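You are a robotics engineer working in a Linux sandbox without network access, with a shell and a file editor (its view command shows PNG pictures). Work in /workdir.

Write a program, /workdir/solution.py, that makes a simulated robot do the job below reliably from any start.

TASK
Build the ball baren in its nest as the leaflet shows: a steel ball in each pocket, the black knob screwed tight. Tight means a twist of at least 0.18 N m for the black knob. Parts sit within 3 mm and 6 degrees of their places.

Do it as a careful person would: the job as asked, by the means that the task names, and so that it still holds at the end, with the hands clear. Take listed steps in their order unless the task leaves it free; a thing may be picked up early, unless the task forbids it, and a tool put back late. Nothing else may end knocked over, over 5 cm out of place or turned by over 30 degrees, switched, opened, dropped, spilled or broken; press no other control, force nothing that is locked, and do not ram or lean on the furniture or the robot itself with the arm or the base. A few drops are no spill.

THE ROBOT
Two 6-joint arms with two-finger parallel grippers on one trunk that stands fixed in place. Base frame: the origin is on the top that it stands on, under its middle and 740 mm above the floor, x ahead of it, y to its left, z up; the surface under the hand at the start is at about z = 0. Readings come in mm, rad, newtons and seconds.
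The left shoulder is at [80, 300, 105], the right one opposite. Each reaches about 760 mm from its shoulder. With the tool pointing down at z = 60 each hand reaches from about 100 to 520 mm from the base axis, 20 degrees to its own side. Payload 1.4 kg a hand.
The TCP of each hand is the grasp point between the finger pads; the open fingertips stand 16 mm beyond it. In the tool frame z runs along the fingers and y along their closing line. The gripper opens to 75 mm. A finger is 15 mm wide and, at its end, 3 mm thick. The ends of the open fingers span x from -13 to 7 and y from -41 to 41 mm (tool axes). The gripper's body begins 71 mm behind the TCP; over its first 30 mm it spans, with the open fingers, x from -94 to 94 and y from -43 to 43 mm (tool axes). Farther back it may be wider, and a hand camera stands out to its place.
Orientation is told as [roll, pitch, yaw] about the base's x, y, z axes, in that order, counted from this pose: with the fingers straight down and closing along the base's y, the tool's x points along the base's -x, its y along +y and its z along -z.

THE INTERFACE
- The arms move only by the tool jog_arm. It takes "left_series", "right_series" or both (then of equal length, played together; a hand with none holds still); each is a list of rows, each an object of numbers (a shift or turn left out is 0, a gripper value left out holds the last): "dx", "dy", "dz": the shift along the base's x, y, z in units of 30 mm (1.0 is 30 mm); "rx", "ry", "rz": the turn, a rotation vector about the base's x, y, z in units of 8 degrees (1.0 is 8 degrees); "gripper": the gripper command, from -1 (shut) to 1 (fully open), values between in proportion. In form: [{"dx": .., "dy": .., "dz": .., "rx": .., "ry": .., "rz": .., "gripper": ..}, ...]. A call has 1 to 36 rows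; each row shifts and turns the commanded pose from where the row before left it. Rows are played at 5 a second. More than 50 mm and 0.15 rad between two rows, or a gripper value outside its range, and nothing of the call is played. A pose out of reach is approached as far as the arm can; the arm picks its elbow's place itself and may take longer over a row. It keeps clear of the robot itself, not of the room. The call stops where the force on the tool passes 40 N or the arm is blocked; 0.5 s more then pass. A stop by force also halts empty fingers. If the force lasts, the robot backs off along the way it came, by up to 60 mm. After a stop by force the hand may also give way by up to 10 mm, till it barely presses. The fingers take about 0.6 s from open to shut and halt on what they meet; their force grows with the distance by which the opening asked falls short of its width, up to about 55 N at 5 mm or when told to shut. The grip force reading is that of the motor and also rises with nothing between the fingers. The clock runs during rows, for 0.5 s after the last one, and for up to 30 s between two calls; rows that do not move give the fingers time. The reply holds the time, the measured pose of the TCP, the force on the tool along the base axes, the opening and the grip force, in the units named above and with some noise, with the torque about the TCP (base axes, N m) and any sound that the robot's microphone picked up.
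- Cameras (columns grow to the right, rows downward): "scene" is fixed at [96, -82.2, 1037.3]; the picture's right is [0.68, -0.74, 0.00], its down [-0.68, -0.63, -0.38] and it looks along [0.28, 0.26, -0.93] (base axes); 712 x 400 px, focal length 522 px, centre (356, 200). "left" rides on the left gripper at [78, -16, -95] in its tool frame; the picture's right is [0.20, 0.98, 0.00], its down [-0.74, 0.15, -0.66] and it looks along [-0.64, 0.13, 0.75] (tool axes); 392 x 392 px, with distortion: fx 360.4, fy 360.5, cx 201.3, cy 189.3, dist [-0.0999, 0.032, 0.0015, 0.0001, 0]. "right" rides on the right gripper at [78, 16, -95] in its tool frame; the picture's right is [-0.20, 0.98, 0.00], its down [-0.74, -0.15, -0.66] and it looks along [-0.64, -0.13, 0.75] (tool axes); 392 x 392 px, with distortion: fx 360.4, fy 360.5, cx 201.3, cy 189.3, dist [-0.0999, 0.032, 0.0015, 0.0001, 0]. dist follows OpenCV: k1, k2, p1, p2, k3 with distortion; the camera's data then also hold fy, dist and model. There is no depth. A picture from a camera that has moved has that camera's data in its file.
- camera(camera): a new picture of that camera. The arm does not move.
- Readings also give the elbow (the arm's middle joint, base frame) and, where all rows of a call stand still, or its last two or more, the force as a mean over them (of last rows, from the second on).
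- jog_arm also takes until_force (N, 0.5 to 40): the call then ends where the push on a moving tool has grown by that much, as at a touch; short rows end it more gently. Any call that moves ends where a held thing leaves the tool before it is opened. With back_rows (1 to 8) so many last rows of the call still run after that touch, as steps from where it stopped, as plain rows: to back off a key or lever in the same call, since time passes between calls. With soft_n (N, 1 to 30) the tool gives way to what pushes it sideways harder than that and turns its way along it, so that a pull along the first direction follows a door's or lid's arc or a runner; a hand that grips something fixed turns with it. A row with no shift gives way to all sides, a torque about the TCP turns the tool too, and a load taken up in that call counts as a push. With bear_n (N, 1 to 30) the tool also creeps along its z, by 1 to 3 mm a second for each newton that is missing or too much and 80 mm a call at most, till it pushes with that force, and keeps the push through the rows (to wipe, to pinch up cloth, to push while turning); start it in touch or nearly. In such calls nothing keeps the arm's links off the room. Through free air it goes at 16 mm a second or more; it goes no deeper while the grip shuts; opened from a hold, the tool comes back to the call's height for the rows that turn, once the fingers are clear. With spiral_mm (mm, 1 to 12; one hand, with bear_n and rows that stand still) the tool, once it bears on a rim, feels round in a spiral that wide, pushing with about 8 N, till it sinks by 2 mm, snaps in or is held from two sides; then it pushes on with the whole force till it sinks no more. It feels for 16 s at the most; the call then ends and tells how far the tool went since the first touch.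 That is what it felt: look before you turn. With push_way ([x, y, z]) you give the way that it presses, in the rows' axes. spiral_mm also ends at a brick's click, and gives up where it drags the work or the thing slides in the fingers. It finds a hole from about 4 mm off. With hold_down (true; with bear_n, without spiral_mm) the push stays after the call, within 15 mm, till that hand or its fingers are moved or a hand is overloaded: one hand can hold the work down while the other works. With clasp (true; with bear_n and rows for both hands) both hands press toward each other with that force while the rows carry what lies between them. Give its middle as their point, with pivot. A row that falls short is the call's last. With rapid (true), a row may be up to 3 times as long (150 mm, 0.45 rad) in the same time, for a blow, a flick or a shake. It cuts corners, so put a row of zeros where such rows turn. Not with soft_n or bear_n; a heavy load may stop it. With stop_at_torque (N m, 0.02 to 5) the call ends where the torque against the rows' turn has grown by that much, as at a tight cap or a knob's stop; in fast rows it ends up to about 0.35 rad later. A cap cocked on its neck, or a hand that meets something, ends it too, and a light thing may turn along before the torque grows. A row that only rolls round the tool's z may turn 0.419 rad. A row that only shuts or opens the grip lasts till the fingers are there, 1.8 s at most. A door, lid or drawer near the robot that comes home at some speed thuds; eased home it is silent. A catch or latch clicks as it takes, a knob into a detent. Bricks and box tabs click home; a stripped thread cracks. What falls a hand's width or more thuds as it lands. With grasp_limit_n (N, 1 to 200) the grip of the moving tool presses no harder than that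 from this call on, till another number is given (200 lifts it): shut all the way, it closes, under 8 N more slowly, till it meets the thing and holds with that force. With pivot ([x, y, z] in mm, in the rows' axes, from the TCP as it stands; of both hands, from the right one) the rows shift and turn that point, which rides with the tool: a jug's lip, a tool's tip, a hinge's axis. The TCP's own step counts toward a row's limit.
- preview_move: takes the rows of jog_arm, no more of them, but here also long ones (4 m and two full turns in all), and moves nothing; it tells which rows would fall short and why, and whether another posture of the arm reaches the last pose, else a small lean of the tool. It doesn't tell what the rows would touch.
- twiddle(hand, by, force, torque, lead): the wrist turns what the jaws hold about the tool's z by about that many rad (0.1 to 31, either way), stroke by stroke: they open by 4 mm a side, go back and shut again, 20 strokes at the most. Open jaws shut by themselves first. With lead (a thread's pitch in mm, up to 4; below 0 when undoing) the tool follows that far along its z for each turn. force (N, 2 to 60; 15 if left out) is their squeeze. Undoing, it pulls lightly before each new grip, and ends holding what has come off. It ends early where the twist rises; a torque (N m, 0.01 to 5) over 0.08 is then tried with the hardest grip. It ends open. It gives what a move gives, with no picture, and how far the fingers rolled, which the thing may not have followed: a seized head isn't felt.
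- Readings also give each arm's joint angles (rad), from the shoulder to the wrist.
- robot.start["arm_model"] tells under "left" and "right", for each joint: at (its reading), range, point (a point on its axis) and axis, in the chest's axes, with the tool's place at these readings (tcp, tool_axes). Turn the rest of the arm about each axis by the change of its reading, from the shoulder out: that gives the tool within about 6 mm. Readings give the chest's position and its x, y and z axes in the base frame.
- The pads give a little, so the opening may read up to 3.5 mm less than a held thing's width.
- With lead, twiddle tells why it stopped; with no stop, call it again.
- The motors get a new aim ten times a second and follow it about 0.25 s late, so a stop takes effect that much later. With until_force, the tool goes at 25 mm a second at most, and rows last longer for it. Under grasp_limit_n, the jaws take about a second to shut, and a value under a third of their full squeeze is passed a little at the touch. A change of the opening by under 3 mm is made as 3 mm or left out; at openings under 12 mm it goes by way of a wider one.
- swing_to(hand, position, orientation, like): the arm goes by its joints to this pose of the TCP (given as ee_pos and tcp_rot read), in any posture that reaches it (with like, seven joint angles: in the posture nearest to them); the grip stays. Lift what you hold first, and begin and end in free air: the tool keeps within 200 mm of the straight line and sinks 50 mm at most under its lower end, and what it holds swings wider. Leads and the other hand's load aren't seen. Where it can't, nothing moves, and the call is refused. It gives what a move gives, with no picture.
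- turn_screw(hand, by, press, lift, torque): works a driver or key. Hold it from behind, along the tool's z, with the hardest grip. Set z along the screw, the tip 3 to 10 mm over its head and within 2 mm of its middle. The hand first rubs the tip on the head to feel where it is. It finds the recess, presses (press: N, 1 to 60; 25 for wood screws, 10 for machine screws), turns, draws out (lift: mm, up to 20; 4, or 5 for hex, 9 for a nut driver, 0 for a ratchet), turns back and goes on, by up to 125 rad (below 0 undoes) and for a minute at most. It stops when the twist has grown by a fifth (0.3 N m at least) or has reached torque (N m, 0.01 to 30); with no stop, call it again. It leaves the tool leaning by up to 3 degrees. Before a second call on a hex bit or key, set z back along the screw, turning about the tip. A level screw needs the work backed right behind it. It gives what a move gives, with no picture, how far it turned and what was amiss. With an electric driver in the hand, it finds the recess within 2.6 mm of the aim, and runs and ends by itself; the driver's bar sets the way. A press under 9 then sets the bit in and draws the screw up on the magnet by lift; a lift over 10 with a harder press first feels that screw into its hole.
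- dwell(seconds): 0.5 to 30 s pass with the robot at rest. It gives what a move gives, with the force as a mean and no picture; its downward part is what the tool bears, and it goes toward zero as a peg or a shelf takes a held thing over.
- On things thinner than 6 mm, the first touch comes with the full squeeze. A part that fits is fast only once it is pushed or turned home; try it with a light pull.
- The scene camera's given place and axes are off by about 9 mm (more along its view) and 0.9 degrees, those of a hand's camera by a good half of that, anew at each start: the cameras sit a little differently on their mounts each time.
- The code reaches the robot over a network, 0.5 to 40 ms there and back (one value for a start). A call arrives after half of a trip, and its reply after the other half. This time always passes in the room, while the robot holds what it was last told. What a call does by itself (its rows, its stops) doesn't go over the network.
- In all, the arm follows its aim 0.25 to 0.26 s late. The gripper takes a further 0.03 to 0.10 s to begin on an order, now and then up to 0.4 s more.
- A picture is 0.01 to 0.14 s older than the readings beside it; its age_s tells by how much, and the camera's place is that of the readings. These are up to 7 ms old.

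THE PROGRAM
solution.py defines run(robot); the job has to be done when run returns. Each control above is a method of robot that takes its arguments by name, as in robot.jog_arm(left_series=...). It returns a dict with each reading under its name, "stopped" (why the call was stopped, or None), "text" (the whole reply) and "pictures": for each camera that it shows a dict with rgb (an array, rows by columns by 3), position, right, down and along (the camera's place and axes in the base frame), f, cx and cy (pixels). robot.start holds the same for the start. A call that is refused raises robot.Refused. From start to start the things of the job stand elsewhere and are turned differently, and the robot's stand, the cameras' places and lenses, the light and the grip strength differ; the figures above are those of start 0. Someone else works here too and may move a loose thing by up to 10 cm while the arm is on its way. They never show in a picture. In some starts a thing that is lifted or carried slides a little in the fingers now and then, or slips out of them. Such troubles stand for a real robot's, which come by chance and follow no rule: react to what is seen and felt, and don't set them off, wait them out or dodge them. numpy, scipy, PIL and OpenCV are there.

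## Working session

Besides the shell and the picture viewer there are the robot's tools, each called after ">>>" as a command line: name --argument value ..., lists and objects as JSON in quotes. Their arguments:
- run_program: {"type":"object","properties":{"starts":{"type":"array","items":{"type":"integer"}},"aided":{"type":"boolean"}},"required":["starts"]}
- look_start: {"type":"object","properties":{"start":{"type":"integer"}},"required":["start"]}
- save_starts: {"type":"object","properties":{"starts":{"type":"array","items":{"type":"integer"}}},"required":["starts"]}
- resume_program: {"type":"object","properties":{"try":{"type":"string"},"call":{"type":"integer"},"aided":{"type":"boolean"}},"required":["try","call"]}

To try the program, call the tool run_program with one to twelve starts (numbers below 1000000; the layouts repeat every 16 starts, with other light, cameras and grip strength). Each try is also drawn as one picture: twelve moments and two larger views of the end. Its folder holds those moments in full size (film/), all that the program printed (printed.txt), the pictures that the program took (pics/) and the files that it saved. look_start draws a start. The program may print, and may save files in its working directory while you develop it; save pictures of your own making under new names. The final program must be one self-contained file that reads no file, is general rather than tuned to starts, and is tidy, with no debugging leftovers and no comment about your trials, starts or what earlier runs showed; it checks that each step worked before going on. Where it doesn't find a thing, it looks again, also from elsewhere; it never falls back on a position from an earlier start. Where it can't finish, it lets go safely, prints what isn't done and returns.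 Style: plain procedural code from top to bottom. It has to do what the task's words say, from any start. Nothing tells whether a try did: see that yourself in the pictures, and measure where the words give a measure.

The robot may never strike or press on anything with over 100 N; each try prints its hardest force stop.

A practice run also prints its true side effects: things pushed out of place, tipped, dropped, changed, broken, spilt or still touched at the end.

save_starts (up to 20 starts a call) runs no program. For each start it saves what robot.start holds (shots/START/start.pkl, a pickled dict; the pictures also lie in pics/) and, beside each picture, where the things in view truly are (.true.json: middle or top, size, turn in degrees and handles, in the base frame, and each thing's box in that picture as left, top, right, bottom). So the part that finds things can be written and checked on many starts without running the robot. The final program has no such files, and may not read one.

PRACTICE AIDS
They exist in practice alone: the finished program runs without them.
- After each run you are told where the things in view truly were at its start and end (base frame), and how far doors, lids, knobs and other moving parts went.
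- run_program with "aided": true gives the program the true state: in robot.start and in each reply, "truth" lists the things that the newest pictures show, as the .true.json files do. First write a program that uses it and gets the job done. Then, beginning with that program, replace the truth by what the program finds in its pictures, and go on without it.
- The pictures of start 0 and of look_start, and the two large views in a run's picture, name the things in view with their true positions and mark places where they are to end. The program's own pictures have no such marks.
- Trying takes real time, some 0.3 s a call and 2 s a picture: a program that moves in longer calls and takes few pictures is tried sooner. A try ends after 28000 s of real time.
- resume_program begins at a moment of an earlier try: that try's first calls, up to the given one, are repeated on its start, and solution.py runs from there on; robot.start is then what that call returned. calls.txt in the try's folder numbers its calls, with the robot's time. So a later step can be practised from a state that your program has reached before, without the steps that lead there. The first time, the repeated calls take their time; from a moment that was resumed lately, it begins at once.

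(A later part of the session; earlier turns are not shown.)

```bash
cd /workdir; sed -n 800,1140p dev/main.py
```

```text
def evidence(view, kind):
    """For each pixel, how much it looks like this part; for a ball, like the white glint on its top."""
    if kind not in view:
        logs = np.log(view['image'] / view['arm']['wood']).astype(np.float32)
        tints = np.dstack([logs[..., 0] - logs[..., 1], logs[..., 2] - logs[..., 1], logs[..., 1]])
        if kind == 'ball':
            lines = [np.eye(15), np.eye(15)[::-1], np.ones((1, 21)), np.ones((21, 1))]
            ground = np.max([cv2.morphologyEx(logs[..., 2], cv2.MORPH_OPEN, line.astype(np.uint8)) for line in lines], 0)
            white = np.clip(tints[..., 1] / 0.08 - 1, 0, 1) * np.clip((logs[..., 2] + 0.5) / 0.5, 0, 1)
            view[kind] = np.clip((logs[..., 2] - ground - 0.1) / 0.5, 0, 1) * white * view['free']
        else:
            mean, spread = np.float32(TINTS[kind])
            view[kind] = np.exp(-0.5 * (((tints - mean) / spread) ** 2).sum(2)) * view['free']
    return view[kind]


def ground_height(job, points):
    from_plate = norm(points[..., :2] - job['plate'][:2, 3], axis=-1)
    return np.select([from_plate < 51, from_plate < 66, off_board(job, points) < 0], [PLATE_Z, 19.5, BOARD_Z], TABLE_Z)


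def glints(view, middles):
    """Where balls with these middles mirror the lamps above them."""
    return pixels_of(view, middles + BALL_RADIUS * unit(unit(view['pose'][:3, 3] - middles) + UP))


def likely_places(job, views, kind):
    """Middles of what looks like this part in the pictures laid over each other, best first, with their scores."""
    step, (radius, height) = 2.5, PARTS[kind]['profile'].max(0)
    xs, ys = np.arange(-40, 640, step), np.arange(-480, 680, step)
    points = np.stack(np.broadcast_arrays(xs[:, None], ys, 0), -1)
    points[..., 2] = ground_height(job, points)
    usable = (room_over_ground(job, points + 4 * UP) > 0) & (room_between(posts_but(job, job, *job['things']), points) > -12)
    points[..., 2] += BALL_RADIUS if kind == 'ball' else 0.6 * height
    total, weights = np.zeros(usable.shape, np.float32), np.zeros(usable.shape, np.float32)
    for view in views:
        local = place(inv(view['pose']), points)
        near = (local[..., 2] < 480) & (np.abs(local[..., :2]).max(-1) < 0.62 * local[..., 2])
        pixels = glints(view, points[near]) if kind == 'ball' else pixels_of(view, points[near])
        image = cv2.dilate(evidence(view, kind), np.ones((7, 7))) if kind == 'ball' else evidence(view, kind)
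        weight = sample(view['free'], pixels) * np.minimum(250 / local[near][:, 2], 1.2) ** 3
        total[near] += weight * sample(image, pixels)
        weights[near] += weight
    fused = total / (weights + 0.1) * usable
    inner, outer = (cv2.GaussianBlur(fused, (0, 0), share * radius / step) for share in ((0.25, 2) if kind == 'ball' else (0.5, 1.6)))
    scores = (inner - outer) * usable
    peaks = (scores >= cv2.dilate(scores, np.ones((int(radius / step) * 2 + 1,) * 2))) & (scores > 0.06)
    middles = points[peaks] - (0 if kind == 'ball' else 0.1 * height) * UP
    taken = (distances(middles, place(job['plate'], np.vstack([POCKETS, np.zeros(3)]))).min(1) < 10 if kind == 'ball'
             else distances(middles, job['plate'][None, :3, 3])[:, 0] < 60)
    return sorted(zip(middles[~taken], scores[peaks][~taken]), key=lambda found: -found[1])


def cone(tilt, count):
    angles = np.arange(count) * 2 * np.pi / count
    return list(np.c_[np.sin(rad(tilt)) * np.cos(angles), np.sin(rad(tilt)) * np.sin(angles), np.cos(rad(tilt)) + 0 * angles])


def resting_poses(job, kind, middle, reach):
    """The ways in which a part may lie about here, each with its odds and how far a fit may take it (mm, degrees)."""
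    radius, height = PARTS[kind]['profile'].max(0)
    around = np.vstack([middle + ring_edge(r, 0, 12)[:, :3] for r in (0, reach / 2, reach + (kind != 'ball') * radius)])
    levels = np.unique(ground_height(job, around))
    if kind == 'ball':
        return [(frame(origin=[*middle[:2], level + BALL_RADIUS]), 0, [1, 1, 0.1, 0.1, 0.1, 0.1]) for level in levels]
    flat, toppled, tilted = [4, 4, 0.5, 0.1, 0.1, 5], [4, 4, 0.5, 0.5, 0.5, 8], [4, 4, 2, 5, 5, 5]
    ways = [([UP], levels, 0, flat)]
    if kind == 'knob':
        ways += [([-UP], levels, -0.01, flat), (cone(60, 24), levels, -0.03, toppled)]
    else:
        ways += [(cone(8, 6) + cone(17, 12) + cone(26, 12), levels[:-1], -0.05, tilted)]
    poses = []
    for axes, heights, odds, spread in ways:
        for axis in axes:
            origin, lowest = middle - axis * height / 2, place(frame(upright(axis)), rim_points(kind))[:, 2].min()
            poses += [(frame(upright(axis), [*origin[:2], level - lowest]), odds, spread) for level in heights]
    return poses


def rim_points(kind, count=12):
    return np.vstack([ring_edge(radius, height, count)[:, :3] for radius, height in PARTS[kind]['profile']])


def colour_match(view, kind, pose, shifts):
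    """How well the colours agree with the part at this pose, for each of its shifts."""
    if kind == 'ball':
        size = int(6 * view['lens']['f'] / norm(view['pose'][:3, 3] - pose[:3, 3])) | 1
        spread = cv2.dilate(evidence(view, kind), cv2.getStructuringElement(cv2.MORPH_ELLIPSE, (size, size)))
        return 1.3 * sample(cv2.blur(spread, (size // 2, size // 2)), glints(view, pose[:3, 3] + shifts))
    pixels = pixels_of(view, place(pose, rim_points(kind) * [0.75, 0.75, 0.9]) + shifts[:, None])
    return sample(evidence(view, kind), pixels).sum(1) / np.maximum(sample(view['free'], pixels).sum(1), pixels.shape[1] / 2)


def match(view, kind, pose, shifts=np.zeros((1, 3))):
    """How well the picture's edges and colours agree with the part at this pose, for each of its shifts."""
    edges = outline(kind, (inv(pose) @ view['pose'])[:3, 3])
    normals = edge_pixels(view, pose, edges)[1]
    wanted = np.c_[normals[:, 0] ** 2 - normals[:, 1] ** 2, 2 * normals[:, 0] * normals[:, 1]]
    pixels = pixels_of(view, place(pose, edges[:, :3]) + shifts[:, None])
    free = sample(view['free'], pixels)
    agreement = ((sample(view['grain'], pixels) * wanted).sum(2) * free).sum(1) / np.maximum(free.sum(1), 0.6 * len(edges))
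    detail = len(edges) / 85 if kind == 'knob' else 1
    return 0.25 + (agreement - 0.25) * detail + 0.4 * colour_match(view, kind, pose, shifts)


def best_shift(view, kind, pose, reach, ways=np.eye(3)[:2]):
    """Slides a part along two ways to where it matches best; returns the score and the pose."""
    step = norm(view['pose'][:3, 3] - pose[:3, 3]) / 150
    across = np.arange(-(reach // step), reach // step + 1) * step
    shifts = np.transpose(grid(across, across)) @ ways
    scores = match(view, kind, pose, shifts)
    return scores.max(), shifted(pose, shifts[scores.argmax()])


def best_fit(view, kind, pose, spread):
    """Fits a part to the picture's edges, in whichever turn about its axis matches best."""
    reaches = (3, 2, 2, 1.5) if kind == 'ball' else (6, 4, 3, 2, 2, 1.5)
    fits = [fit_edges(view, pose @ nudge([0, 0, 0, 0, 0, spin]), lambda at: outline(kind, (inv(at) @ view['pose'])[:3, 3]),
                      spread, reaches)[0] for spin in ((0, 10, 20) if kind == 'knob' else (0,))]
    return max(((match(view, kind, fit)[0], fit) for fit in fits), key=lambda found: found[0])


def measure(job, views, kind, middle, reach):
    """The best match of a part within reach (mm) of this middle, placed by a clear and late picture."""
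    def merit(matches, odds):
        scores, poses = zip(*matches)
        scatter = norm(np.ptp([pose[:3, 3] for pose in poses], axis=0))
        return np.mean(scores) + odds - 0.02 * max(scatter - 2, 0) - 0.02 * min(unsupported(job, kind, poses[-1]), 6)

    tried = [([best_shift(view, kind, pose, reach) for view in views], odds, spread)
             for pose, odds, spread in resting_poses(job, kind, middle, reach)]
    tried.sort(key=lambda way: -merit(*way[:2]))
    fitted = [([best_fit(view, kind, pose, spread) for view, (_, pose) in zip(views, matches)], odds)
              for matches, odds, spread in tried[:5]]
    matches, odds = max(fitted, key=lambda way: merit(*way))
    scores, poses = zip(*matches)
    return {'kind': kind, 'pose': poses[np.argmax(scores + 0.1 * np.arange(len(views)))], 'score': merit(matches, odds)}


def unsupported(job, kind, pose):
    """How far a part at this pose would float above the ground or reach into it (mm)."""
    if kind == 'ball':
        points = pose[:3, 3] + np.vstack([ring_edge(r, -np.sqrt(64 - r * r), 12)[:, :3] for r in (1.5, 4, 6)])
    else:
        points = place(pose, np.vstack([rim_points(kind) * [share, share, 1] for share in (0.5, 0.75, 1)]))
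    gaps = np.maximum(points[:, 2] - ground_height(job, points), -np.abs(off_board(job, points)))
    return max(abs(gaps.min()) - 1, 0)


def distances(points, others):
    return norm(points[:, None, :2] - others[None, :, :2], axis=2)


def clearest(views, kind, middle, count):
    """The pictures that show most of a part at this place, and from nearest."""
    rim = middle + ring_edge(PARTS[kind]['profile'][:, 0].max(), 0, 16)[:, :3]
    worth = [sample(view['free'], pixels_of(view, rim)).mean() / norm(view['pose'][:3, 3] - middle) for view in views]
    return [views[i] for i in np.argsort(worth)[-count:] if worth[i] >= 0.5 * max(worth)]


def take_stock(job, views):
    """Lists the loose balls and parts that these pictures show."""
    job['things'] = []
    for kind in STACK[len(job['mounted']):]:
        found = [measure(job, clearest(views, kind, middle, 2), kind, middle, 25)
                 for middle, _ in likely_places(job, views, kind)[:5 if kind == 'knob' else 2]]
        job['things'] += sorted((thing for thing in found if thing['score'] > 0.5), key=lambda thing: thing['score'])[-1:]
    parts = [post for thing in job['things'] for post in [(middle_of(thing)[:2], *size) for size in bulk(thing)]]
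    for middle, score in likely_places(job, views, 'ball'):
        doubtful = score < 0.55 and any(norm(middle - spot) < 10 for spot in job['no_ball'])
        if score > 0.2 and not doubtful and room_between(parts, middle) > 0 and len(loose(job, 'ball')) < sum(~job['filled']):
            job['things'].append({'kind': 'ball', 'pose': frame(origin=middle), 'score': score})


def loose(job, kind):
    return [thing for thing in job['things'] if thing['kind'] == kind]


def forget(job, thing):
    job['things'] = [other for other in job['things'] if other is not thing]


def look_again(job):
    """Surveys the work place anew, from other places each time."""
    job['surveys'] += 1
    twist, views = (0, 12, -12)[job['surveys'] % 3], []
    for arm in sorted(job['arms'], key=lambda arm: arm['parked']):
        set_opening(job, arm, 75)
        views += survey(job, arm, np.array([-75, -50, -25, 0, 30]) + twist, 300 + twist, 165, 5)
        views += survey(job, arm, np.array([45, 5, -35, -70]) - twist, 170, 112, -14 + abs(twist))
    take_stock(job, views)


# ---------------------------------------------------------------- taking and carrying

SWINGS, LEANS = grid(np.arange(-105, 106, 15), np.arange(-40, 41, 5))
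PLAIN_COSTS = 0.15 * np.abs(LEANS - 6) + 0.02 * np.abs(SWINGS)
KNOB_RIM = 22.8


def axis_of(thing):
    return UP if thing['kind'] == 'ball' else thing['pose'][:3, 2]


def tilt_of(axis):
    return np.degrees(np.arccos(np.clip(axis[..., 2], -1, 1)))


def toppled(thing):
    return thing['kind'] == 'knob' and tilt_of(axis_of(thing)) > 35


def holds_on(thing, yaw, lean):
    """Tool poses that grip a thing across its axis, with the fingertips just clear of what is under them."""
    if toppled(thing):
        rotation, rim = attitude(yaw, lean), place(thing['pose'], [KNOB_RIM * UP])[0]
        return frame(rotation, rim - rotation @ (FINGERTIPS - 4.5 * UP))
    rotation = upright(axis_of(thing)) @ attitude(yaw, lean)
    rise = PARTS[thing['kind']]['floor'] + 1 + 5.5 * np.abs(np.sin(rad(lean)))
    return frame(rotation, thing['pose'][:3, 3] + np.multiply.outer(rise, axis_of(thing)) - rotation @ FINGERTIPS)


def yaws_for(job, arm, thing):
    """The headings to take a thing from, in step with the board's edges or with the knob's flats."""
    yaws, axis = bearing(arm, middle_of(thing)) + SWINGS, axis_of(thing)
    way, step = job['board'][:, 0], 15
    if thing['kind'] == 'knob':
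        way, step = (axis, 180) if abs(axis[2]) < 0.8 else (thing['pose'][:3, 0], 30)
    heading = np.degrees(np.arctan2(way[1], way[0]))
    return heading + step * np.round((yaws - heading) / step)


def hold_costs(job, arm, poses, width, posts, rises=(0, 30)):
    """How awkward each tool pose is: crowded, far out or near the joints' limits; infinite where it cannot be taken."""
    points = place(poses, hand_points(arm, width))
    ground = room_over_ground(job, points)
    high = hand_points(arm, width)[:, 2] < -40
    room = np.minimum(room_between(posts, points).min(-1), ground[:, high].min(-1) - 6)
    costs = 2 * np.maximum(7 - room, 0) + 8 * np.maximum(2 - room, 0) + 20 * np.maximum(0.5 - ground.min(-1), 0)
    costs += 1.5 * np.maximum(7 - np.maximum(off_board(job, points), points[..., 2] - BOARD_Z).min(-1), 0)
    for rise in rises:
        joints, miss = solve(arm, shifted(poses, rise * UP))
        slack = np.minimum(joints - arm['range'][:, 0], arm['range'][:, 1] - joints).min(-1)
        stretch = np.maximum(1.3 - joints[..., 2], 0)
        costs = costs + np.where(miss < 0.5, 15 * np.maximum(0.2 - slack, 0) + 3 * stretch, np.inf)
    return costs


def plan_hold(job, thing, onward):
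    """The best arm, yaw and lean to take a thing with; onward(arm) adds the cost of what follows."""
    plans = []
    for arm in job['arms']:
        yaws = yaws_for(job, arm, thing)
        poses = holds_on(thing, yaws, LEANS)
        costs = hold_costs(job, arm, poses, PARTS[thing['kind']]['width'] + 14, posts_but(job, thing)) + PLAIN_COSTS
        costs += 0.01 * norm(middle_of(thing)[:2] - arm['points'][0][:2]) + arm['parked']
        if toppled(thing):
            askew = np.degrees(np.arccos(np.clip(-poses[:, :3, 2] @ axis_of(thing), -1, 1)))
            costs += 2 * np.maximum(askew - LEANS.max() + 5, 0)
        elif np.isfinite(costs).any():
            costs += onward(arm)
        for name, spot, yaw in job['failed_holds']:
            costs += 15 * (name == arm['name']) * (norm(spot - middle_of(thing)) < 12) * (np.abs(yaws - yaw) < 25)
        plans.append((costs.min(), arm, yaws[costs.argmin()], LEANS[costs.argmin()]))
    cost, arm, yaw, lean = min(plans, key=lambda plan: plan[0])
    return (arm, yaw, lean) if np.isfinite(cost) else None


def look_at(job, arm, middle, distance, yaw, lean):
    """A picture with this place above the fingertips, taken as near to this yaw and lean as the arm allows."""
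    yaws = bearing(arm, middle) + SWINGS
    rotations = attitude(yaws, LEANS)
    spot = arm['mount'][:3, 3] * [1, 0, 1] + distance * np.array([-np.sin(rad(29)), 0, np.cos(rad(29))])
    poses = frame(rotations, middle - rotations @ spot)
    costs = hold_costs(job, arm, poses, arm['opening'], [(at, r + 5, top + 5) for at, r, top in posts_but(job)], (0,))
    costs += 0.1 * np.abs(yaws - yaw) + 0.1 * np.abs(LEANS - lean)
    if np.isfinite(costs.min()):
        travel(job, arm, poses[costs.argmin()])
    return look(job, arm)


def threaded(job, thing):
    """Whether a part is on the stud."""
    return thing['kind'] != 'ball' and norm(middle_of(thing)[:2] - job['plate'][:2, 3]) < 20


def examine(job, arm, thing, yaw, lean):
    """Looks at a thing from close by and notes where it lies; tells whether it is there."""
    kind, middle = thing['kind'], middle_of(thing)
    radius = PARTS[kind]['profile'][:, 0].max()
    aside = -55 * np.sign(yaw - bearing(arm, middle) + 1e-6)
    on_a_step = np.ptp(ground_height(job, middle + ring_edge(14, 0, 12)[:, :3])) > 0
    swings = (-aside, aside, 0) if kind == 'knob' else (aside, 0) if on_a_step else (0,)
    set_opening(job, arm, PARTS[kind]['width'] + 14)
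    if threaded(job, thing):
        thing.update(find_on_stud(job, arm, kind) or {'score': 0})
        return thing['score'] > 0
    views = [look_at(job, arm, middle, 145 + radius, yaw + swing, lean) for swing in swings]
    for reach in (9, 30):
        found = measure(job, views, kind, middle, reach)
        if kind == 'ball' and in_a_pocket(job, views[-1], middle_of(found)):
            read_pockets(job, views[-1])
        elif found['score'] > (0.8 if kind == 'ball' else 0.65) and (reach > 9 or norm(middle_of(found) - middle) < 8):
            thing.update(found)
            return True
    return False


def holding(job, arm, kind):
    return 0.8 * PARTS[kind]['width'] - 1 < width_now(job, arm) < PARTS[kind]['width'] + 4


def eased(job, arm, thing, hold):
    """The hold, for a ball set off a little along the pads if that gives the fingers more room."""
    offsets = np.array([0, -2.5, 2.5]) * (thing['kind'] == 'ball')
    poses = shifted(hold, np.multiply.outer(offsets, unit(hold[:3, 0] * [1, 1, 0])))
    costs = hold_costs(job, arm, poses, PARTS[thing['kind']]['width'] + 14, posts_but(job, thing))
    return poses[(costs + 0.6 * np.abs(offsets)).argmin()]


def grasp(job, arm, thing, hold):
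    """Comes down on a thing and grips it; returns its pose in the tool's axes, or None with the hand drawn back."""
    kind = thing['kind']
    clear = max(top for _, top in bulk(thing)) + 12
    set_opening(job, arm, PARTS[kind]['width'] + 14)
    travel(job, arm, shifted(hold, (clear - place(hold, [FINGERTIPS])[0, 2]) * UP))
    settle(job, arm, shifted(hold, (clear - 6 - place(hold, [FINGERTIPS])[0, 2]) * UP), 2.5, 2)
    move(job, arm, shifted(hold, 2 * UP), 4, until_force=12)
    if settle(job, arm, hold, 1.0, 4) < 3:
        squeeze(job, arm, PARTS[kind]['squeeze'])
        if holding(job, arm, kind):
            forget(job, thing)
            grip = inv(tool_now(job, arm)) @ thing['pose']
            return shifted(grip, -place(inv(tool_now(job, arm)), [middle_of(thing)])[0] * [0, 1, 0])
    set_opening(job, arm, PARTS[kind]['width'] + 14)
    rise(job, arm, clear)
    return None


def fetch(job, kind, onward):
```

```bash
cd /workdir; sed -n 1140,1470p dev/main.py
```

```text
def fetch(job, kind, onward):
    """Finds a thing of this kind and lifts it; returns the arm and the grip, or None after a miss."""
    if not loose(job, kind):
        look_again(job)
    if not loose(job, kind):
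        return None
    thing = loose(job, kind)[0]
    plan = plan_hold(job, thing, onward)
    for _ in range(3):
        if plan is None or not examine(job, plan[0], thing, *plan[1:]):
            job['no_ball'] += [middle_of(thing)] * (kind == 'ball')
            forget(job, thing)
            return None
        seen_by, plan = plan[0], plan_hold(job, thing, onward)
        if plan is not None and plan[0] is seen_by:
            arm, yaw, lean = plan
            grip = grasp(job, arm, thing, eased(job, arm, thing, holds_on(thing, yaw, lean)))
            if grip is None:
                job['failed_holds'].append((arm['name'], middle_of(thing), yaw))
                return None
            lift = OVER_STUD - thing['pose'][2, 3] if threaded(job, thing) else 20
            rise(job, arm, place(tool_now(job, arm), [FINGERTIPS])[0, 2] + lift)
            if holding(job, arm, kind):
                return arm, grip
            job['things'].append(thing)
            return None
    return None


def squeeze(job, arm, force):
    arm['opening'] = 0.0
    play(job, arm, [{'gripper': -1.0}] + [{}] * 5, grasp_limit_n=force)


# ---------------------------------------------------------------- the balls

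def pocket_holds(job, arm, pocket, ball_in_tool):
    """Tool poses that hold a ball over a pocket with the fingertips just clear of the plate, and their costs."""
    spot = place(job['plate'], POCKETS)[pocket]
    rotations = attitude(bearing(arm, spot) + SWINGS, LEANS)
    poses = frame(rotations, spot - rotations @ ball_in_tool)
    poses[:, 2, 3] += PLATE_Z + 1.5 - place(poses, [[-6, 0, TIP], [5, 0, TIP]])[:, :, 2].min(1)
    posts = posts_but(job, job) + [(job['plate'][:2, 3], 4, STUD_Z), (job['plate'][:2, 3], 12, 28)]
    posts += [(other[:2], 6, 27.5) for other in place(job['plate'], POCKETS)[job['filled']]]
    return poses, hold_costs(job, arm, poses, 24, posts, (0, 30)) + PLAIN_COSTS


def in_a_pocket(job, view, middle):
    """Whether the ball that a picture shows at this place is one of those in the pockets."""
    ways = unit(np.vstack([middle, place(job['plate'], POCKETS - 3 * UP)]) - view['pose'][:3, 3])
    return norm(ways[1:] - ways[0], axis=1).min() * norm(middle - view['pose'][:3, 3]) < 3.5


def read_pockets(job, view):
    """Notes which pockets hold a ball, of those that this picture leaves no doubt about; returns those."""
    middles = place(locate_work(job, view), POCKETS - 3 * UP)
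    sight = middles[:, None] + (view['pose'][:3, 3] - middles)[:, None] * np.linspace(0, 1, 120)[:, None]
    hidden = room_between([(job['plate'][:2, 3], 4, STUD_Z)], sight).min(1) < 8
    rims = pixels_of(view, middles[:, None] + ring_edge(6, 6, 8)[:, :3])
    shine = colour_match(view, 'ball', frame(), middles)
    roundness = np.array([best_shift(view, 'ball', frame(origin=middle), 1.6)[0] for middle in middles])
    full, empty = (shine > 0.55) | (roundness > 0.85), (shine < 0.3) & (roundness < 0.7)
    shown = ~hidden & (sample(view['free'], rims).min(1) > 0.9) & (full | empty)
    job['filled'][shown] = full[shown]
    return shown


def check_pockets(job, arm):
    """Looks at the plate till each pocket has been seen."""
    set_opening(job, arm, 75)
    middle, seen = job['plate'][:3, 3], np.zeros(len(POCKETS), bool)
    for swing in (-35, 35, 0, 70):
        seen |= read_pockets(job, look_at(job, arm, middle, 215, bearing(arm, middle) + swing, 10))
        if seen.all():
            return


def put_ball(job):
    """Brings one ball to an empty pocket."""
    first = np.argmin(job['filled'])
    taken = fetch(job, 'ball', lambda arm: min(pocket_holds(job, arm, first, FINGERTIPS - 6 * UP)[1].min(), 60))
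    if taken is None:
        return
    arm, grip = taken
    while holding(job, arm, 'ball'):
        options = [(pocket, *pocket_holds(job, arm, pocket, grip[:3, 3])) for pocket in np.flatnonzero(~job['filled'])]
        if not any(np.isfinite(costs).any() for _, _, costs in options):
            return set_aside(job, arm, 'ball', grip)
        pocket, poses, costs = min(options, key=lambda option: option[2].min())
        goal = poses[costs.argmin()]
        travel(job, arm, shifted(goal, 25 * UP), place(grip, rim_points('ball')))
        if not holding(job, arm, 'ball'):
            break
        move(job, arm, shifted(goal, 2 * UP), 5, until_force=12)
        job['filled'][pocket] = True
        if settle(job, arm, goal, 1.5, 3) < 3.5:
            break
        rise(job, arm, 58)
    set_opening(job, arm, 24)
    rise(job, arm, 58)
    read_pockets(job, look(job, arm))


def fill_pockets(job):
    for _ in range(24):
        put_ball(job)
        if job['filled'].all() or not loose(job, 'ball'):
            check_pockets(job, nearest_arm(job))
        if job['filled'].all():
            return
    raise Trouble('%d pockets are still empty' % sum(~job['filled']))


def nearest_arm(job):
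    return min(job['arms'], key=lambda arm: norm(job['plate'][:2, 3] - arm['points'][0][:2]) + 120 * arm['parked'])


# ---------------------------------------------------------------- the parts on the stud

def stud_costs(job, arm, kind):
    """The cost of each hold at the stud; where the arm cannot use it there, that of passing the part on."""
    seat = ENTRY_AND_SEAT[kind][1]
    poses = holds_on({'kind': kind, 'pose': on_stud(job, seat)}, bearing(arm, job['plate'][:3, 3]) + SWINGS, LEANS)
    costs = hold_costs(job, arm, poses, PARTS[kind]['width'] + 10, [], (0, OVER_STUD - seat)) + 0.02 * np.abs(SWINGS)
    if kind == 'knob':
        costs[(LEANS != 0) | (arm is not screwing_arm(job))] = np.inf
    return np.array([min(costs[LEANS == lean].min(), 60) for lean in LEANS])


def screwing_arm(job):
    return min(job['arms'], key=lambda arm: norm(job['plate'][:2, 3] - arm['points'][0][:2] - arm['errors'][FOOT][:2]))


def best_turn(job, arm, kind, grip, spot, rises):
    """The tool pose that holds a part upright at this spot most easily, or None."""
    poses = frame(turn(np.multiply.outer(rad(np.arange(0, 360, 10.0)), UP)), spot) @ inv(grip)
    swings = (np.degrees(np.arctan2(-poses[:, 0, 1], poses[:, 1, 1])) - bearing(arm, spot) + 180) % 360 - 180
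    costs = hold_costs(job, arm, poses, PARTS[kind]['width'] + 10, posts_but(job, job), rises) + 0.02 * np.abs(swings)
    return poses[costs.argmin()] if np.isfinite(costs.min()) else None


def measure_grip(job, arm, kind, grip):
    """How the part sits in the fingers now, in which it may have slid or swung; also notes where the work is."""
    view = look(job, arm)
    from_hand, pads = dict(view, pose=camera_mount(arm)), frame(origin=FINGERTIPS - 4 * UP)
    squash = min((view['width'] + 1.6) / PARTS[kind]['width'], 1) if kind == 'ring' else 1
    shape = inv(grip) @ np.diag([1, squash, 1, 1]) @ grip
    tried = [(*best_shift(from_hand, kind, pads @ nudge([0, 0, 0, 0, swing, 0]) @ inv(pads) @ grip @ shape, 8, np.eye(3)[::2]), swing)
             for swing in (0, -7, 7, -15, 15, -24, 24, -35, 35)]
    tried.sort(key=lambda way: 0.003 * abs(way[2]) - way[0])
    starts = [grip @ shape] + [pose for _, pose, _ in tried[:2]]
    score, pose = max((best_fit(from_hand, kind, pose, [2, 1, 2, 1.5, 3, 1.5]) for pose in starts), key=lambda fit: fit[0])
    grip = pose @ inv(shape) if score > 0.55 else grip
    locate_work(job, mask_part(view, kind, view['tool'] @ grip), job['mounted'])
    return grip


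def underside(job, arm, grip):
    return (tool_now(job, arm) @ grip)[2, 3]


def at_height(pose, grip, height):
    return shifted(pose, (height - (pose @ grip)[2, 3]) * UP)


def dab(job, arm, lift, shift, drop):
    """Lifts, shifts and lowers the hand, always coming from one side so that the joints' play lies alike."""
    aside = 5 * unit(np.cross(UP, job['plate'][:3, 3] - arm['points'][0]))
    steps = [lift * UP / 2] * 2 + [-aside] + [(aside + np.r_[shift, 0]) / 3] * 3 + [-drop * UP / 5] * 5
    play(job, arm, rows_between(frame(origin=np.cumsum([0 * UP] + steps, axis=0))) + [{}])


def mouth_of(kind, grip):
    """The point of a held part that meets the stud or the hub first, in tool axes."""
    return place(grip, [(STUD_Z - ENTRY_AND_SEAT[kind][0]) * UP * (kind != 'ring')])[0]


def off_axis(job, arm, kind, grip):
    return place(tool_now(job, arm), [mouth_of(kind, grip)])[0, :2] - job['plate'][:2, 3]


def line_up(job, arm, kind, grip, goal):
    """Brings a held part just above where it enters and takes a last look; returns its grip."""
    entry = ENTRY_AND_SEAT[kind][0]
    if entry < STUD_Z:
        settle(job, arm, at_height(goal, grip, STUD_Z + 4), 1.5, 3, mouth_of(kind, grip))
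    move(job, arm, at_height(goal, grip, entry + 5), 5, until_force=12)
    settle(job, arm, at_height(goal, grip, entry + 3), 1.0, 4, mouth_of(kind, grip))
    dab(job, arm, 0, -off_axis(job, arm, kind, grip), 0)
    return measure_grip(job, arm, kind, grip)


def find_hole(job, arm, kind, grip):
    """Touches the part down on the likeliest places, one after the other, till it goes on."""
    entry, spots = ENTRY_AND_SEAT[kind][0], np.transpose(grid(*[np.arange(-5, 5.1, 0.5)] * 2))
    odds, lift, drop = np.exp(-norm(spots, axis=1)), 0, underside(job, arm, grip) - entry + 6
    for attempt in range(16):
        dab(job, arm, lift, spots[odds.argmax()] - off_axis(job, arm, kind, grip), drop)
        job.setdefault('dabs', []).append((attempt, spots[odds.argmax()], off_axis(job, arm, kind, grip), underside(job, arm, grip) - entry))
        if underside(job, arm, grip) < entry - 3 or not holding(job, arm, kind):
            return True
        odds *= 1 - 0.9 * np.exp(-np.square(spots - off_axis(job, arm, kind, grip)).sum(1) / 1.2)
        lift = drop = 9
    dab(job, arm, lift, [0, 0], 0)
    return False


def bring_over_stud(job, arm, kind, grip):
    """Carries a part over the stud; returns its measured grip and the tool pose that holds it on the stud's axis."""
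    seat = ENTRY_AND_SEAT[kind][1]
    for measured in (False, True):
        goal = best_turn(job, arm, kind, grip, on_stud(job, seat)[:3, 3], (0, OVER_STUD - seat))
        if goal is None:
            return set_aside(job, arm, kind, grip)
        travel(job, arm, at_height(goal, grip, OVER_STUD), place(grip, rim_points(kind, 30)))
        if not holding(job, arm, kind):
            return None
        if not measured:
            grip = measure_grip(job, arm, kind, grip)
    return grip, goal


def slide_on(job, arm, kind, grip, goal):
    """Lowers a held part along the stud and lets it go; keeps hold and returns False if it will not go down."""
    grip = line_up(job, arm, kind, grip, goal)
    if tilt_of((tool_now(job, arm) @ grip)[:3, 2]) > 5 or not find_hole(job, arm, kind, grip):
        return False
    seat, entered = ENTRY_AND_SEAT[kind][1], tool_now(job, arm)
    for _ in range(3):
        if underside(job, arm, grip) > seat + 1.2:
            move(job, arm, at_height(entered, grip, seat - 1), 3, until_force=10)
    set_opening(job, arm, PARTS[kind]['width'] + 10)
    rise(job, arm, STUD_Z + 10)
    return True


def find_on_stud(job, arm, kind):
    """The part as it sits on the stud, at whatever height and tilt, or None if it is not there."""
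    seat, middle = ENTRY_AND_SEAT[kind][1], job['plate'][:3, 3]
    radius, height = PARTS[kind]['profile'].max(0)
    yaw = np.degrees(np.arctan2(-tool_now(job, arm)[0, 1], tool_now(job, arm)[1, 1]))
    view = look_at(job, arm, on_stud(job, seat + height)[:3, 3], 160 + radius, yaw, 10)
    rises = np.multiply.outer(np.arange(-3, STUD_Z - seat, 0.7), UP)
    flat = on_stud(job, seat)
    fits = [best_fit(view, kind, shifted(flat, rises[match(view, kind, flat, rises).argmax()]), [0.3, 0.3, 2, 2, 2, 5])]
    if fits[0][0] < 0.8:
        tried = [best_shift(view, kind, frame(upright(axis), middle + (seat - PLATE_Z + lift) * UP), PARTS[kind]['bore'])
                 for axis in [UP] + cone(10, 8) + cone(22, 10) for lift in (3, 8, 13)]
        fits += [best_fit(view, kind, pose, [2, 2, 3, 4, 4, 4]) for _, pose in sorted(tried, key=lambda way: -way[0])[:3]]
    score, pose = max(fits, key=lambda fit: fit[0])
    return {'kind': kind, 'pose': pose, 'score': score} if score > 0.6 else None


def seated(job, thing):
    off = thing['pose'][:3, 3] - on_stud(job, ENTRY_AND_SEAT[thing['kind']][1])[:3, 3]
    return norm(off) < 2.5 and axis_of(thing)[2] > np.cos(rad(5))


def free_spots(job, kind):
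    """Places on the bare half of the board with room for a part, the handiest first."""
    x, y = grid(np.arange(-75, 106, 20), np.arange(-260, 101, 20))
    spots = place(job['plate'], np.c_[x, y, 0 * x + BOARD_Z - PLATE_Z])
    room = room_between(posts_but(job), spots) - PARTS[kind]['profile'][:, 0].max()
    reach = norm(spots[:, :2] - screwing_arm(job)['points'][0][:2], axis=1)
    costs = np.maximum(50 - room, 0) + 5 * np.maximum(20 - room, 0) + 0.2 * np.maximum(np.abs(reach - 260) - 70, 0)
    return spots[np.argsort(costs)], np.sort(costs)


def set_aside(job, arm, kind, grip):
    """Puts a held thing down, as upright as the grip allows, where it can be taken anew."""
    options = []
    for spot, cost in zip(*free_spots(job, kind)):
        if len(options) >= 3 and cost >= min(option[0] for option in options):
            break
        rotations = attitude(bearing(arm, spot) + SWINGS, LEANS)
        lowest = place(frame(rotations) @ grip, rim_points(kind))[..., 2].min(1)
        poses = frame(rotations, spot - (rotations @ grip[:3, 3]) * [1, 1, 0] - np.multiply.outer(lowest, UP))
        costs = hold_costs(job, arm, poses, PARTS[kind]['width'] + 14, posts_but(job)) + PLAIN_COSTS + cost
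        costs += 2 * tilt_of(rotations @ grip[:3, 2]) * (kind != 'ball')
        options += [(costs.min(), poses[costs.argmin()])] * int(np.isfinite(costs.min()))
        if len(options) >= 12:
            break
    if not options:
        raise Trouble('there is no place to put the %s down' % kind)
    goal = min(options, key=lambda option: option[0])[1]
    travel(job, arm, shifted(goal, 20 * UP), place(grip, rim_points(kind, 30)))
    move(job, arm, shifted(goal, 3 * UP), 4, until_force=10)
    settle(job, arm, goal, 1.0, 3)
    set_opening(job, arm, PARTS[kind]['width'] + 14)
    thing = {'kind': kind, 'pose': goal @ grip, 'score': 0}
    rise(job, arm, max(top for _, top in bulk(thing)) + 15)
    job['things'].append(thing)


def mount(job, kind):
    """Puts a part on the stud and sees that it has gone all the way down."""
    for _ in range(10):
        taken = fetch(job, kind, lambda arm: stud_costs(job, arm, kind))
        if taken is None:
            continue
        arm, grip = taken
        for _ in range(3):
            over = bring_over_stud(job, arm, kind, grip)
            if over is None or slide_on(job, arm, kind, *over):
                break
            grip = over[0]
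            move(job, arm, at_height(over[1], grip, OVER_STUD), 4)
        else:
            set_aside(job, arm, kind, grip)
        thing = None if loose(job, kind) else find_on_stud(job, arm, kind)
        if thing is not None and seated(job, thing):
            job['mounted'].append(kind)
            job['stack'] += bulk(thing)
            return
        job['things'] += [thing] * (thing is not None)
    raise Trouble('the %s is not on the stud' % kind)


def new_job(robot):
    return {'robot': robot, 'reply': robot.start, 'arms': [make_arm(robot.start, name) for name in ('left', 'right')],
            'plate': None, 'stack': [(68, PLATE_Z + 5), (10, STUD_Z)], 'things': [], 'filled': np.zeros(len(POCKETS), bool),
            'mounted': [], 'board': None, 'no_ball': [], 'failed_holds': [], 'surveys': 0}
```

```bash
cd /workdir; cat dev/harness.py dev/devlog.py dev/exp6.py dev/exp7.py dev/p1.py dev/t28.py; cat solution.py; sed -n 1,40p dev/t18.py
```

```text
"""Development only: records calls and views of a run."""
import sys, pickle, traceback, copy, time, os
sys.path.insert(0,'/workdir/dev')
import numpy as np
import main as M
np.set_printoptions(precision=1,suppress=True,linewidth=170)
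class Rec:
    def __init__(s,robot):
        s._r=robot; s.start=robot.start; s.Refused=robot.Refused; s.calls=[]; s.views=[]; s.truth=robot.start.get('truth'); s.all=list(s.truth or []); s.notes=[]; s.job={}; s.tag=None; s.base=0
    def __getattr__(s,k):
        def f(**kw):
            r=getattr(s._r,k)(**kw); s.calls.append((k,kw,{a:b for a,b in r.items() if a!='text' or r.get('stopped') or k not in('jog_arm','camera')}))
            if r.get('truth'): s.truth=r['truth']; s.all+=r['truth']
            return r
        return f
def mark(job,name):
    R=job['robot']; n=R.base+len(R.calls)
    pickle.dump((n,{k:v for k,v in job.items() if k!='robot'},R.all),open(f'mark_{name}.pkl','wb')); open('log.txt','a').write(f'mark {name} {n}\n')
def resume(R,run,name):
    R.base,job,R.all=pickle.load(open(f'/workdir/runs/{run}/mark_{name}.pkl','rb')); job['robot']=R
    return job
def record(robot,fn):
    R=Rec(robot); look=M.look
    def look2(job,arm):
        v=look(job,arm); v['call']=len(R.calls); v['truth']=R.truth
        R.views.append(dict(call=len(R.calls),arm=arm['name'],pose=v['pose'].copy(),tool=v['tool'].copy(),joints=v['joints'],reading=v['reading'],width=v['width'],errors=arm['errors'].copy(),tag=(R.tag,[f.name for f in traceback.extract_stack()[-4:-1]]),truth=R.truth,plate=copy.copy(job['plate']),things=copy.deepcopy(job['things']),held=copy.deepcopy(arm.get('held'))))
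        R.job=job
        return v
    M.look=look2; t=time.process_time()
    try: fn(R)
    except Exception: traceback.print_exc(file=sys.stdout)
    job={k:v for k,v in getattr(R,'job',{}).items() if k not in('robot','views')}
    pickle.dump(dict(start=robot.start,calls=R.calls,views=R.views,job=job,notes=R.notes),open('rec.pkl','wb'))
    print('cpu %.0f s'%(time.process_time()-t))
def load(run):
    return pickle.load(open(f'/workdir/runs/{run}/rec.pkl','rb'))
def view_of(D,v,errors=None):
    arm=[dict(a) for a in D['job']['arms'] if a['name']==v['arm']][0]; arm['errors']=v['errors'] if errors is None else arm['errors'] if isinstance(errors,str) else errors
    pic=D['calls'][v['call']-1][2]['pictures'][v['arm']]
    w=M.make_view(pic['rgb'],arm['lens'],None); w.update(v); w['arm']=arm
    return M.posed(arm,w)
def draw(view,pts,s=2,im=None,col=(0,255,0),gamma=1,r=None):
    import cv2
    if im is None: im=cv2.resize((255*(view['rgb'][...,::-1]/255.)**gamma).astype(np.uint8),None,fx=s,fy=s,interpolation=cv2.INTER_CUBIC)
    if len(pts):
      for x,y in (M.pixels_of(view,np.array(pts)[:,:3])+.5)*s-.5:
        if abs(x)<5000 and abs(y)<5000: cv2.circle(im,(int(round(x)),int(round(y))),r if r is not None else 0 if s<3 else 1,col,-1)
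    return im
"""Development only: prints what the steps do."""
from harness import *
from main import *
def tr(job,name):
    R=job['robot']
    P=[t for t in R.all if t['name']=='ball plate']
    if not P or not R.truth: return ''
    T=job['plate']@inv(frame(origin=[*P[0]['centre'][:2],23]))
    return [(place(T,[t['centre']])[0],t['tilt']) for t in R.truth if t['name'].endswith(name)]
def near(job,th):
    L=tr(job,th['kind'])
    if not L: return ''
    c,t=min(L,key=lambda x:norm(x[0]-middle_of(th))); return 'err %s t%d'%(middle_of(th)-c,t)
def th(t): return None if t is None else '%s %s t%.0f s%.2f'%(t['kind'],middle_of(t).round().astype(int),np.degrees(np.arccos(axis_of(t)[2])),t.get('score',0))
LOG=[]
def wrap(name,fn,loud=lambda r,*a:False):
    f=getattr(M,name)
    def g(*a,**k):
        r=f(*a,**k)
        try:
            m=fn(r,*a,**k); job=a[0]; line='%d %s %s'%(job['robot'].base+len(job['robot'].calls),name,m)
            if m is not None:
                open('log.txt','a').write(line+'\n')
                if loud(r,*a): print(line)
        except Exception as e: print('log error',name,e)
        return r
    setattr(M,name,g)
def ww(job,arm): return width_now(job,arm)
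def dg(g0,g): d=inv(g0)@g; return '%s %s'%(g[:3,3]-g0[:3,3],np.degrees(turn_vector(d[:3,:3])))
wrap('take_stock',lambda r,job,v:'; '.join(th(t) for t in job['things']),lambda r,job,v:job['surveys']>0 and 0)
wrap('look_again',lambda r,job:[t['kind'] for t in job['things']],lambda *a:True)
wrap('fit_arm',lambda r,job,arm,s:'%s n%d %.2f %s'%(arm['name'],len(arm['plate_views']),r,arm['errors'][:6]) if len(arm['plate_views'])>3 else None,lambda r,*a:r>1.2)
wrap('examine',lambda r,job,arm,t,y,l:'%s %s %s %s'%(arm['name'],r,th(t),near(job,t)),lambda r,*a:not r)
wrap('grasp',lambda r,job,arm,t,h:'%s %s w%.1f'%(t['kind'],None if r is None else r[:3,3],ww(job,arm)),lambda r,*a:r is None)
wrap('play',lambda r,job,arm,rows,**k:(r[:75] if r else None) or ([x for x in job['reply'] if 'reach' in x] or None),lambda r,*a:not r or 'left the' in r or 'changed by as' not in r and 'sank' not in r)
wrap('read_pockets',lambda r,job,v:''.join('-' if not s else 'o' if f else '.' for s,f in zip(r,job['filled']))+' %s q%.2f'%(job['plate'][:2,3],job['quality']))
wrap('measure_grip',lambda r,job,arm,k,g:'%s %s'%(k,None if r is None else dg(g,r)),lambda r,job,arm,k,g:r is None or norm(r[:3,3]-g[:3,3])>3)
wrap('slide_on',lambda r,job,arm,k,g,G:'%s %s'%(k,r),lambda r,*a:not r)
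wrap('find_on_stud',lambda r,job,arm,k:'%s %s %s'%(th(r),None if r is None else r['pose'][:3,3]-job['plate'][:3,3]*[1,1,0],'' if r is None else near(job,r)),lambda r,job,*a:r is None or not seated(job,r))
_settle=M.settle
def settle2(job,arm,g,tol=.6,*a):
    R=job['robot']; n=len(R.calls); r=_settle(job,arm,g,tol,*a); open('settle.txt','a').write('%d %s %.1f %d %.2f\n'%(R.base+n,arm['name'],tol,len(R.calls)-n,r)); return r
M.settle=settle2
wrap('settle',lambda r,job,arm,g,tol=.6,*a:'%.1f'%r if r>tol*1.5 else None)
wrap('set_aside',lambda r,job,arm,k,g:'%s %s'%(arm['name'],th(job['things'][-1])),lambda *a:True)
def dabs(r,job,arm,k,g):
    d=job.pop('dabs',[]); return '%s %s %s n%d '%(k,arm['name'],r,len(d))+' '.join('(%.1f %.1f z%.1f)'%(*x[2],x[3]) for x in d)
wrap('find_hole',dabs,lambda r,*a:not r)
from devlog import *
def go(R):
    job=new_job(R)
    for arm in job['arms']: park(job,arm)
    M.take_stock(job,M.get_bearings(job)); mark(job,'found')
    M.fill_pockets(job); mark(job,'balls')
    for k in ('disc','ring','cover','collar'): M.mount(job,k); mark(job,k)
from devlog import *
def go(R):
    job=resume(R,'018_start17','disc'); job['reply']=R.start
    for kind in STACK[1:4]:
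        entry,seat=ENTRY_AND_SEAT[kind]
        arm,grip=fetch(job,kind,lambda arm:stud_costs(job,arm,kind)); out=[]
        for d in range(7):
            g0=grip; grip,goal=bring_over_stud(job,arm,kind,grip)
            grip=line_up(job,arm,kind,grip,goal); M.find_hole(job,arm,kind,grip)
            for _ in range(2): move(job,arm,shifted(tool_now(job,arm),(OVER_STUD-underside(job,arm,grip))*UP),4)
            move(job,arm,shifted(tool_now(job,arm),[0,20*(-1)**d,0]))
            if not holding(job,arm,kind): print('lost',kind); return
        for _ in range(4):
            grip,goal=bring_over_stud(job,arm,kind,grip)
            if M.slide_on(job,arm,kind,grip,goal): break
            move(job,arm,at_height(goal,grip,OVER_STUD),4)
        t=M.find_on_stud(job,arm,kind); job['mounted'].append(kind); job['stack']+=bulk({'kind':kind,'pose':on_stud(job,seat)}); mark(job,kind)
import re
s=open('main.py').read()
def rep(a,b,n=1):
    global s
    assert s.count(a)>=1,a
    assert n!=1 or s.count(a)==1,('many',a)
    s=s.replace(a,b)
def fn(name,new):
    """replace a whole top-level function"""
    global s
    m=re.search(r'^def %s\(.*?(?=^\S|\Z)'%name,s.replace('\ndef %s('%name,'\ndef %s('%name),re.S|re.M) if 0 else None
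    i=s.index('\ndef %s('%name)+1
    j=re.search(r'\n\n\n(?=\S)|\Z',s[i:]).start()+i
    s=s[:i]+new.strip('\n')+s[j:] if new.strip() else s[:i]+s[j+3:]
def save(): open('main.py','w').write(s.rstrip('\n')+'\n')
from t18 import *
run=sys.argv[1]; want=[int(x) for x in sys.argv[2].split(',')]
D=load(run); ims=[]
for v in D['views']:
    if v['call'] in want:
        ims.append(draw(view_of(D,v),[],1,gamma=.8)[:330])
mont(ims,'/tmp/m.png',4,1.0,want)
import sys; sys.path.insert(0,'/workdir/dev')
import harness, exp7
def run(robot): harness.record(robot, exp7.go)
from harness import *
from main import *
from mont import mont
def calls(D,a,b):
  for i,(k,kw,r) in list(enumerate(D['calls']))[a:b]:
    if k=='jog_arm':
        h='left' if 'left_series' in kw else 'right'; rows=kw[h+'_series']; print(i,h[0],'%.1f'%r['time_s'],len(rows),np.array([sum(x.get(a,0) for x in rows)*30 for a in('dx','dy','dz')]),np.array(r[h+'_ee_pos']),np.array(r[h+'_force']),r[h+'_grip_width'],r[h+'_finger_force'],r['stopped'],[x for x in r if ' ' in x and x[:4] not in('left','righ','ches')])
    else: print(i,k)
if __name__=='__main__':
  D=load(sys.argv[1]); V=[v for v in D['views'] if v['tag'][0]=='hover cover']
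  calls(D,V[0]['call']-1,V[0]['call']+8)
  mont([draw(view_of(D,x),[],1) for x in D['views']],'/tmp/m.png',5,0.8)
```

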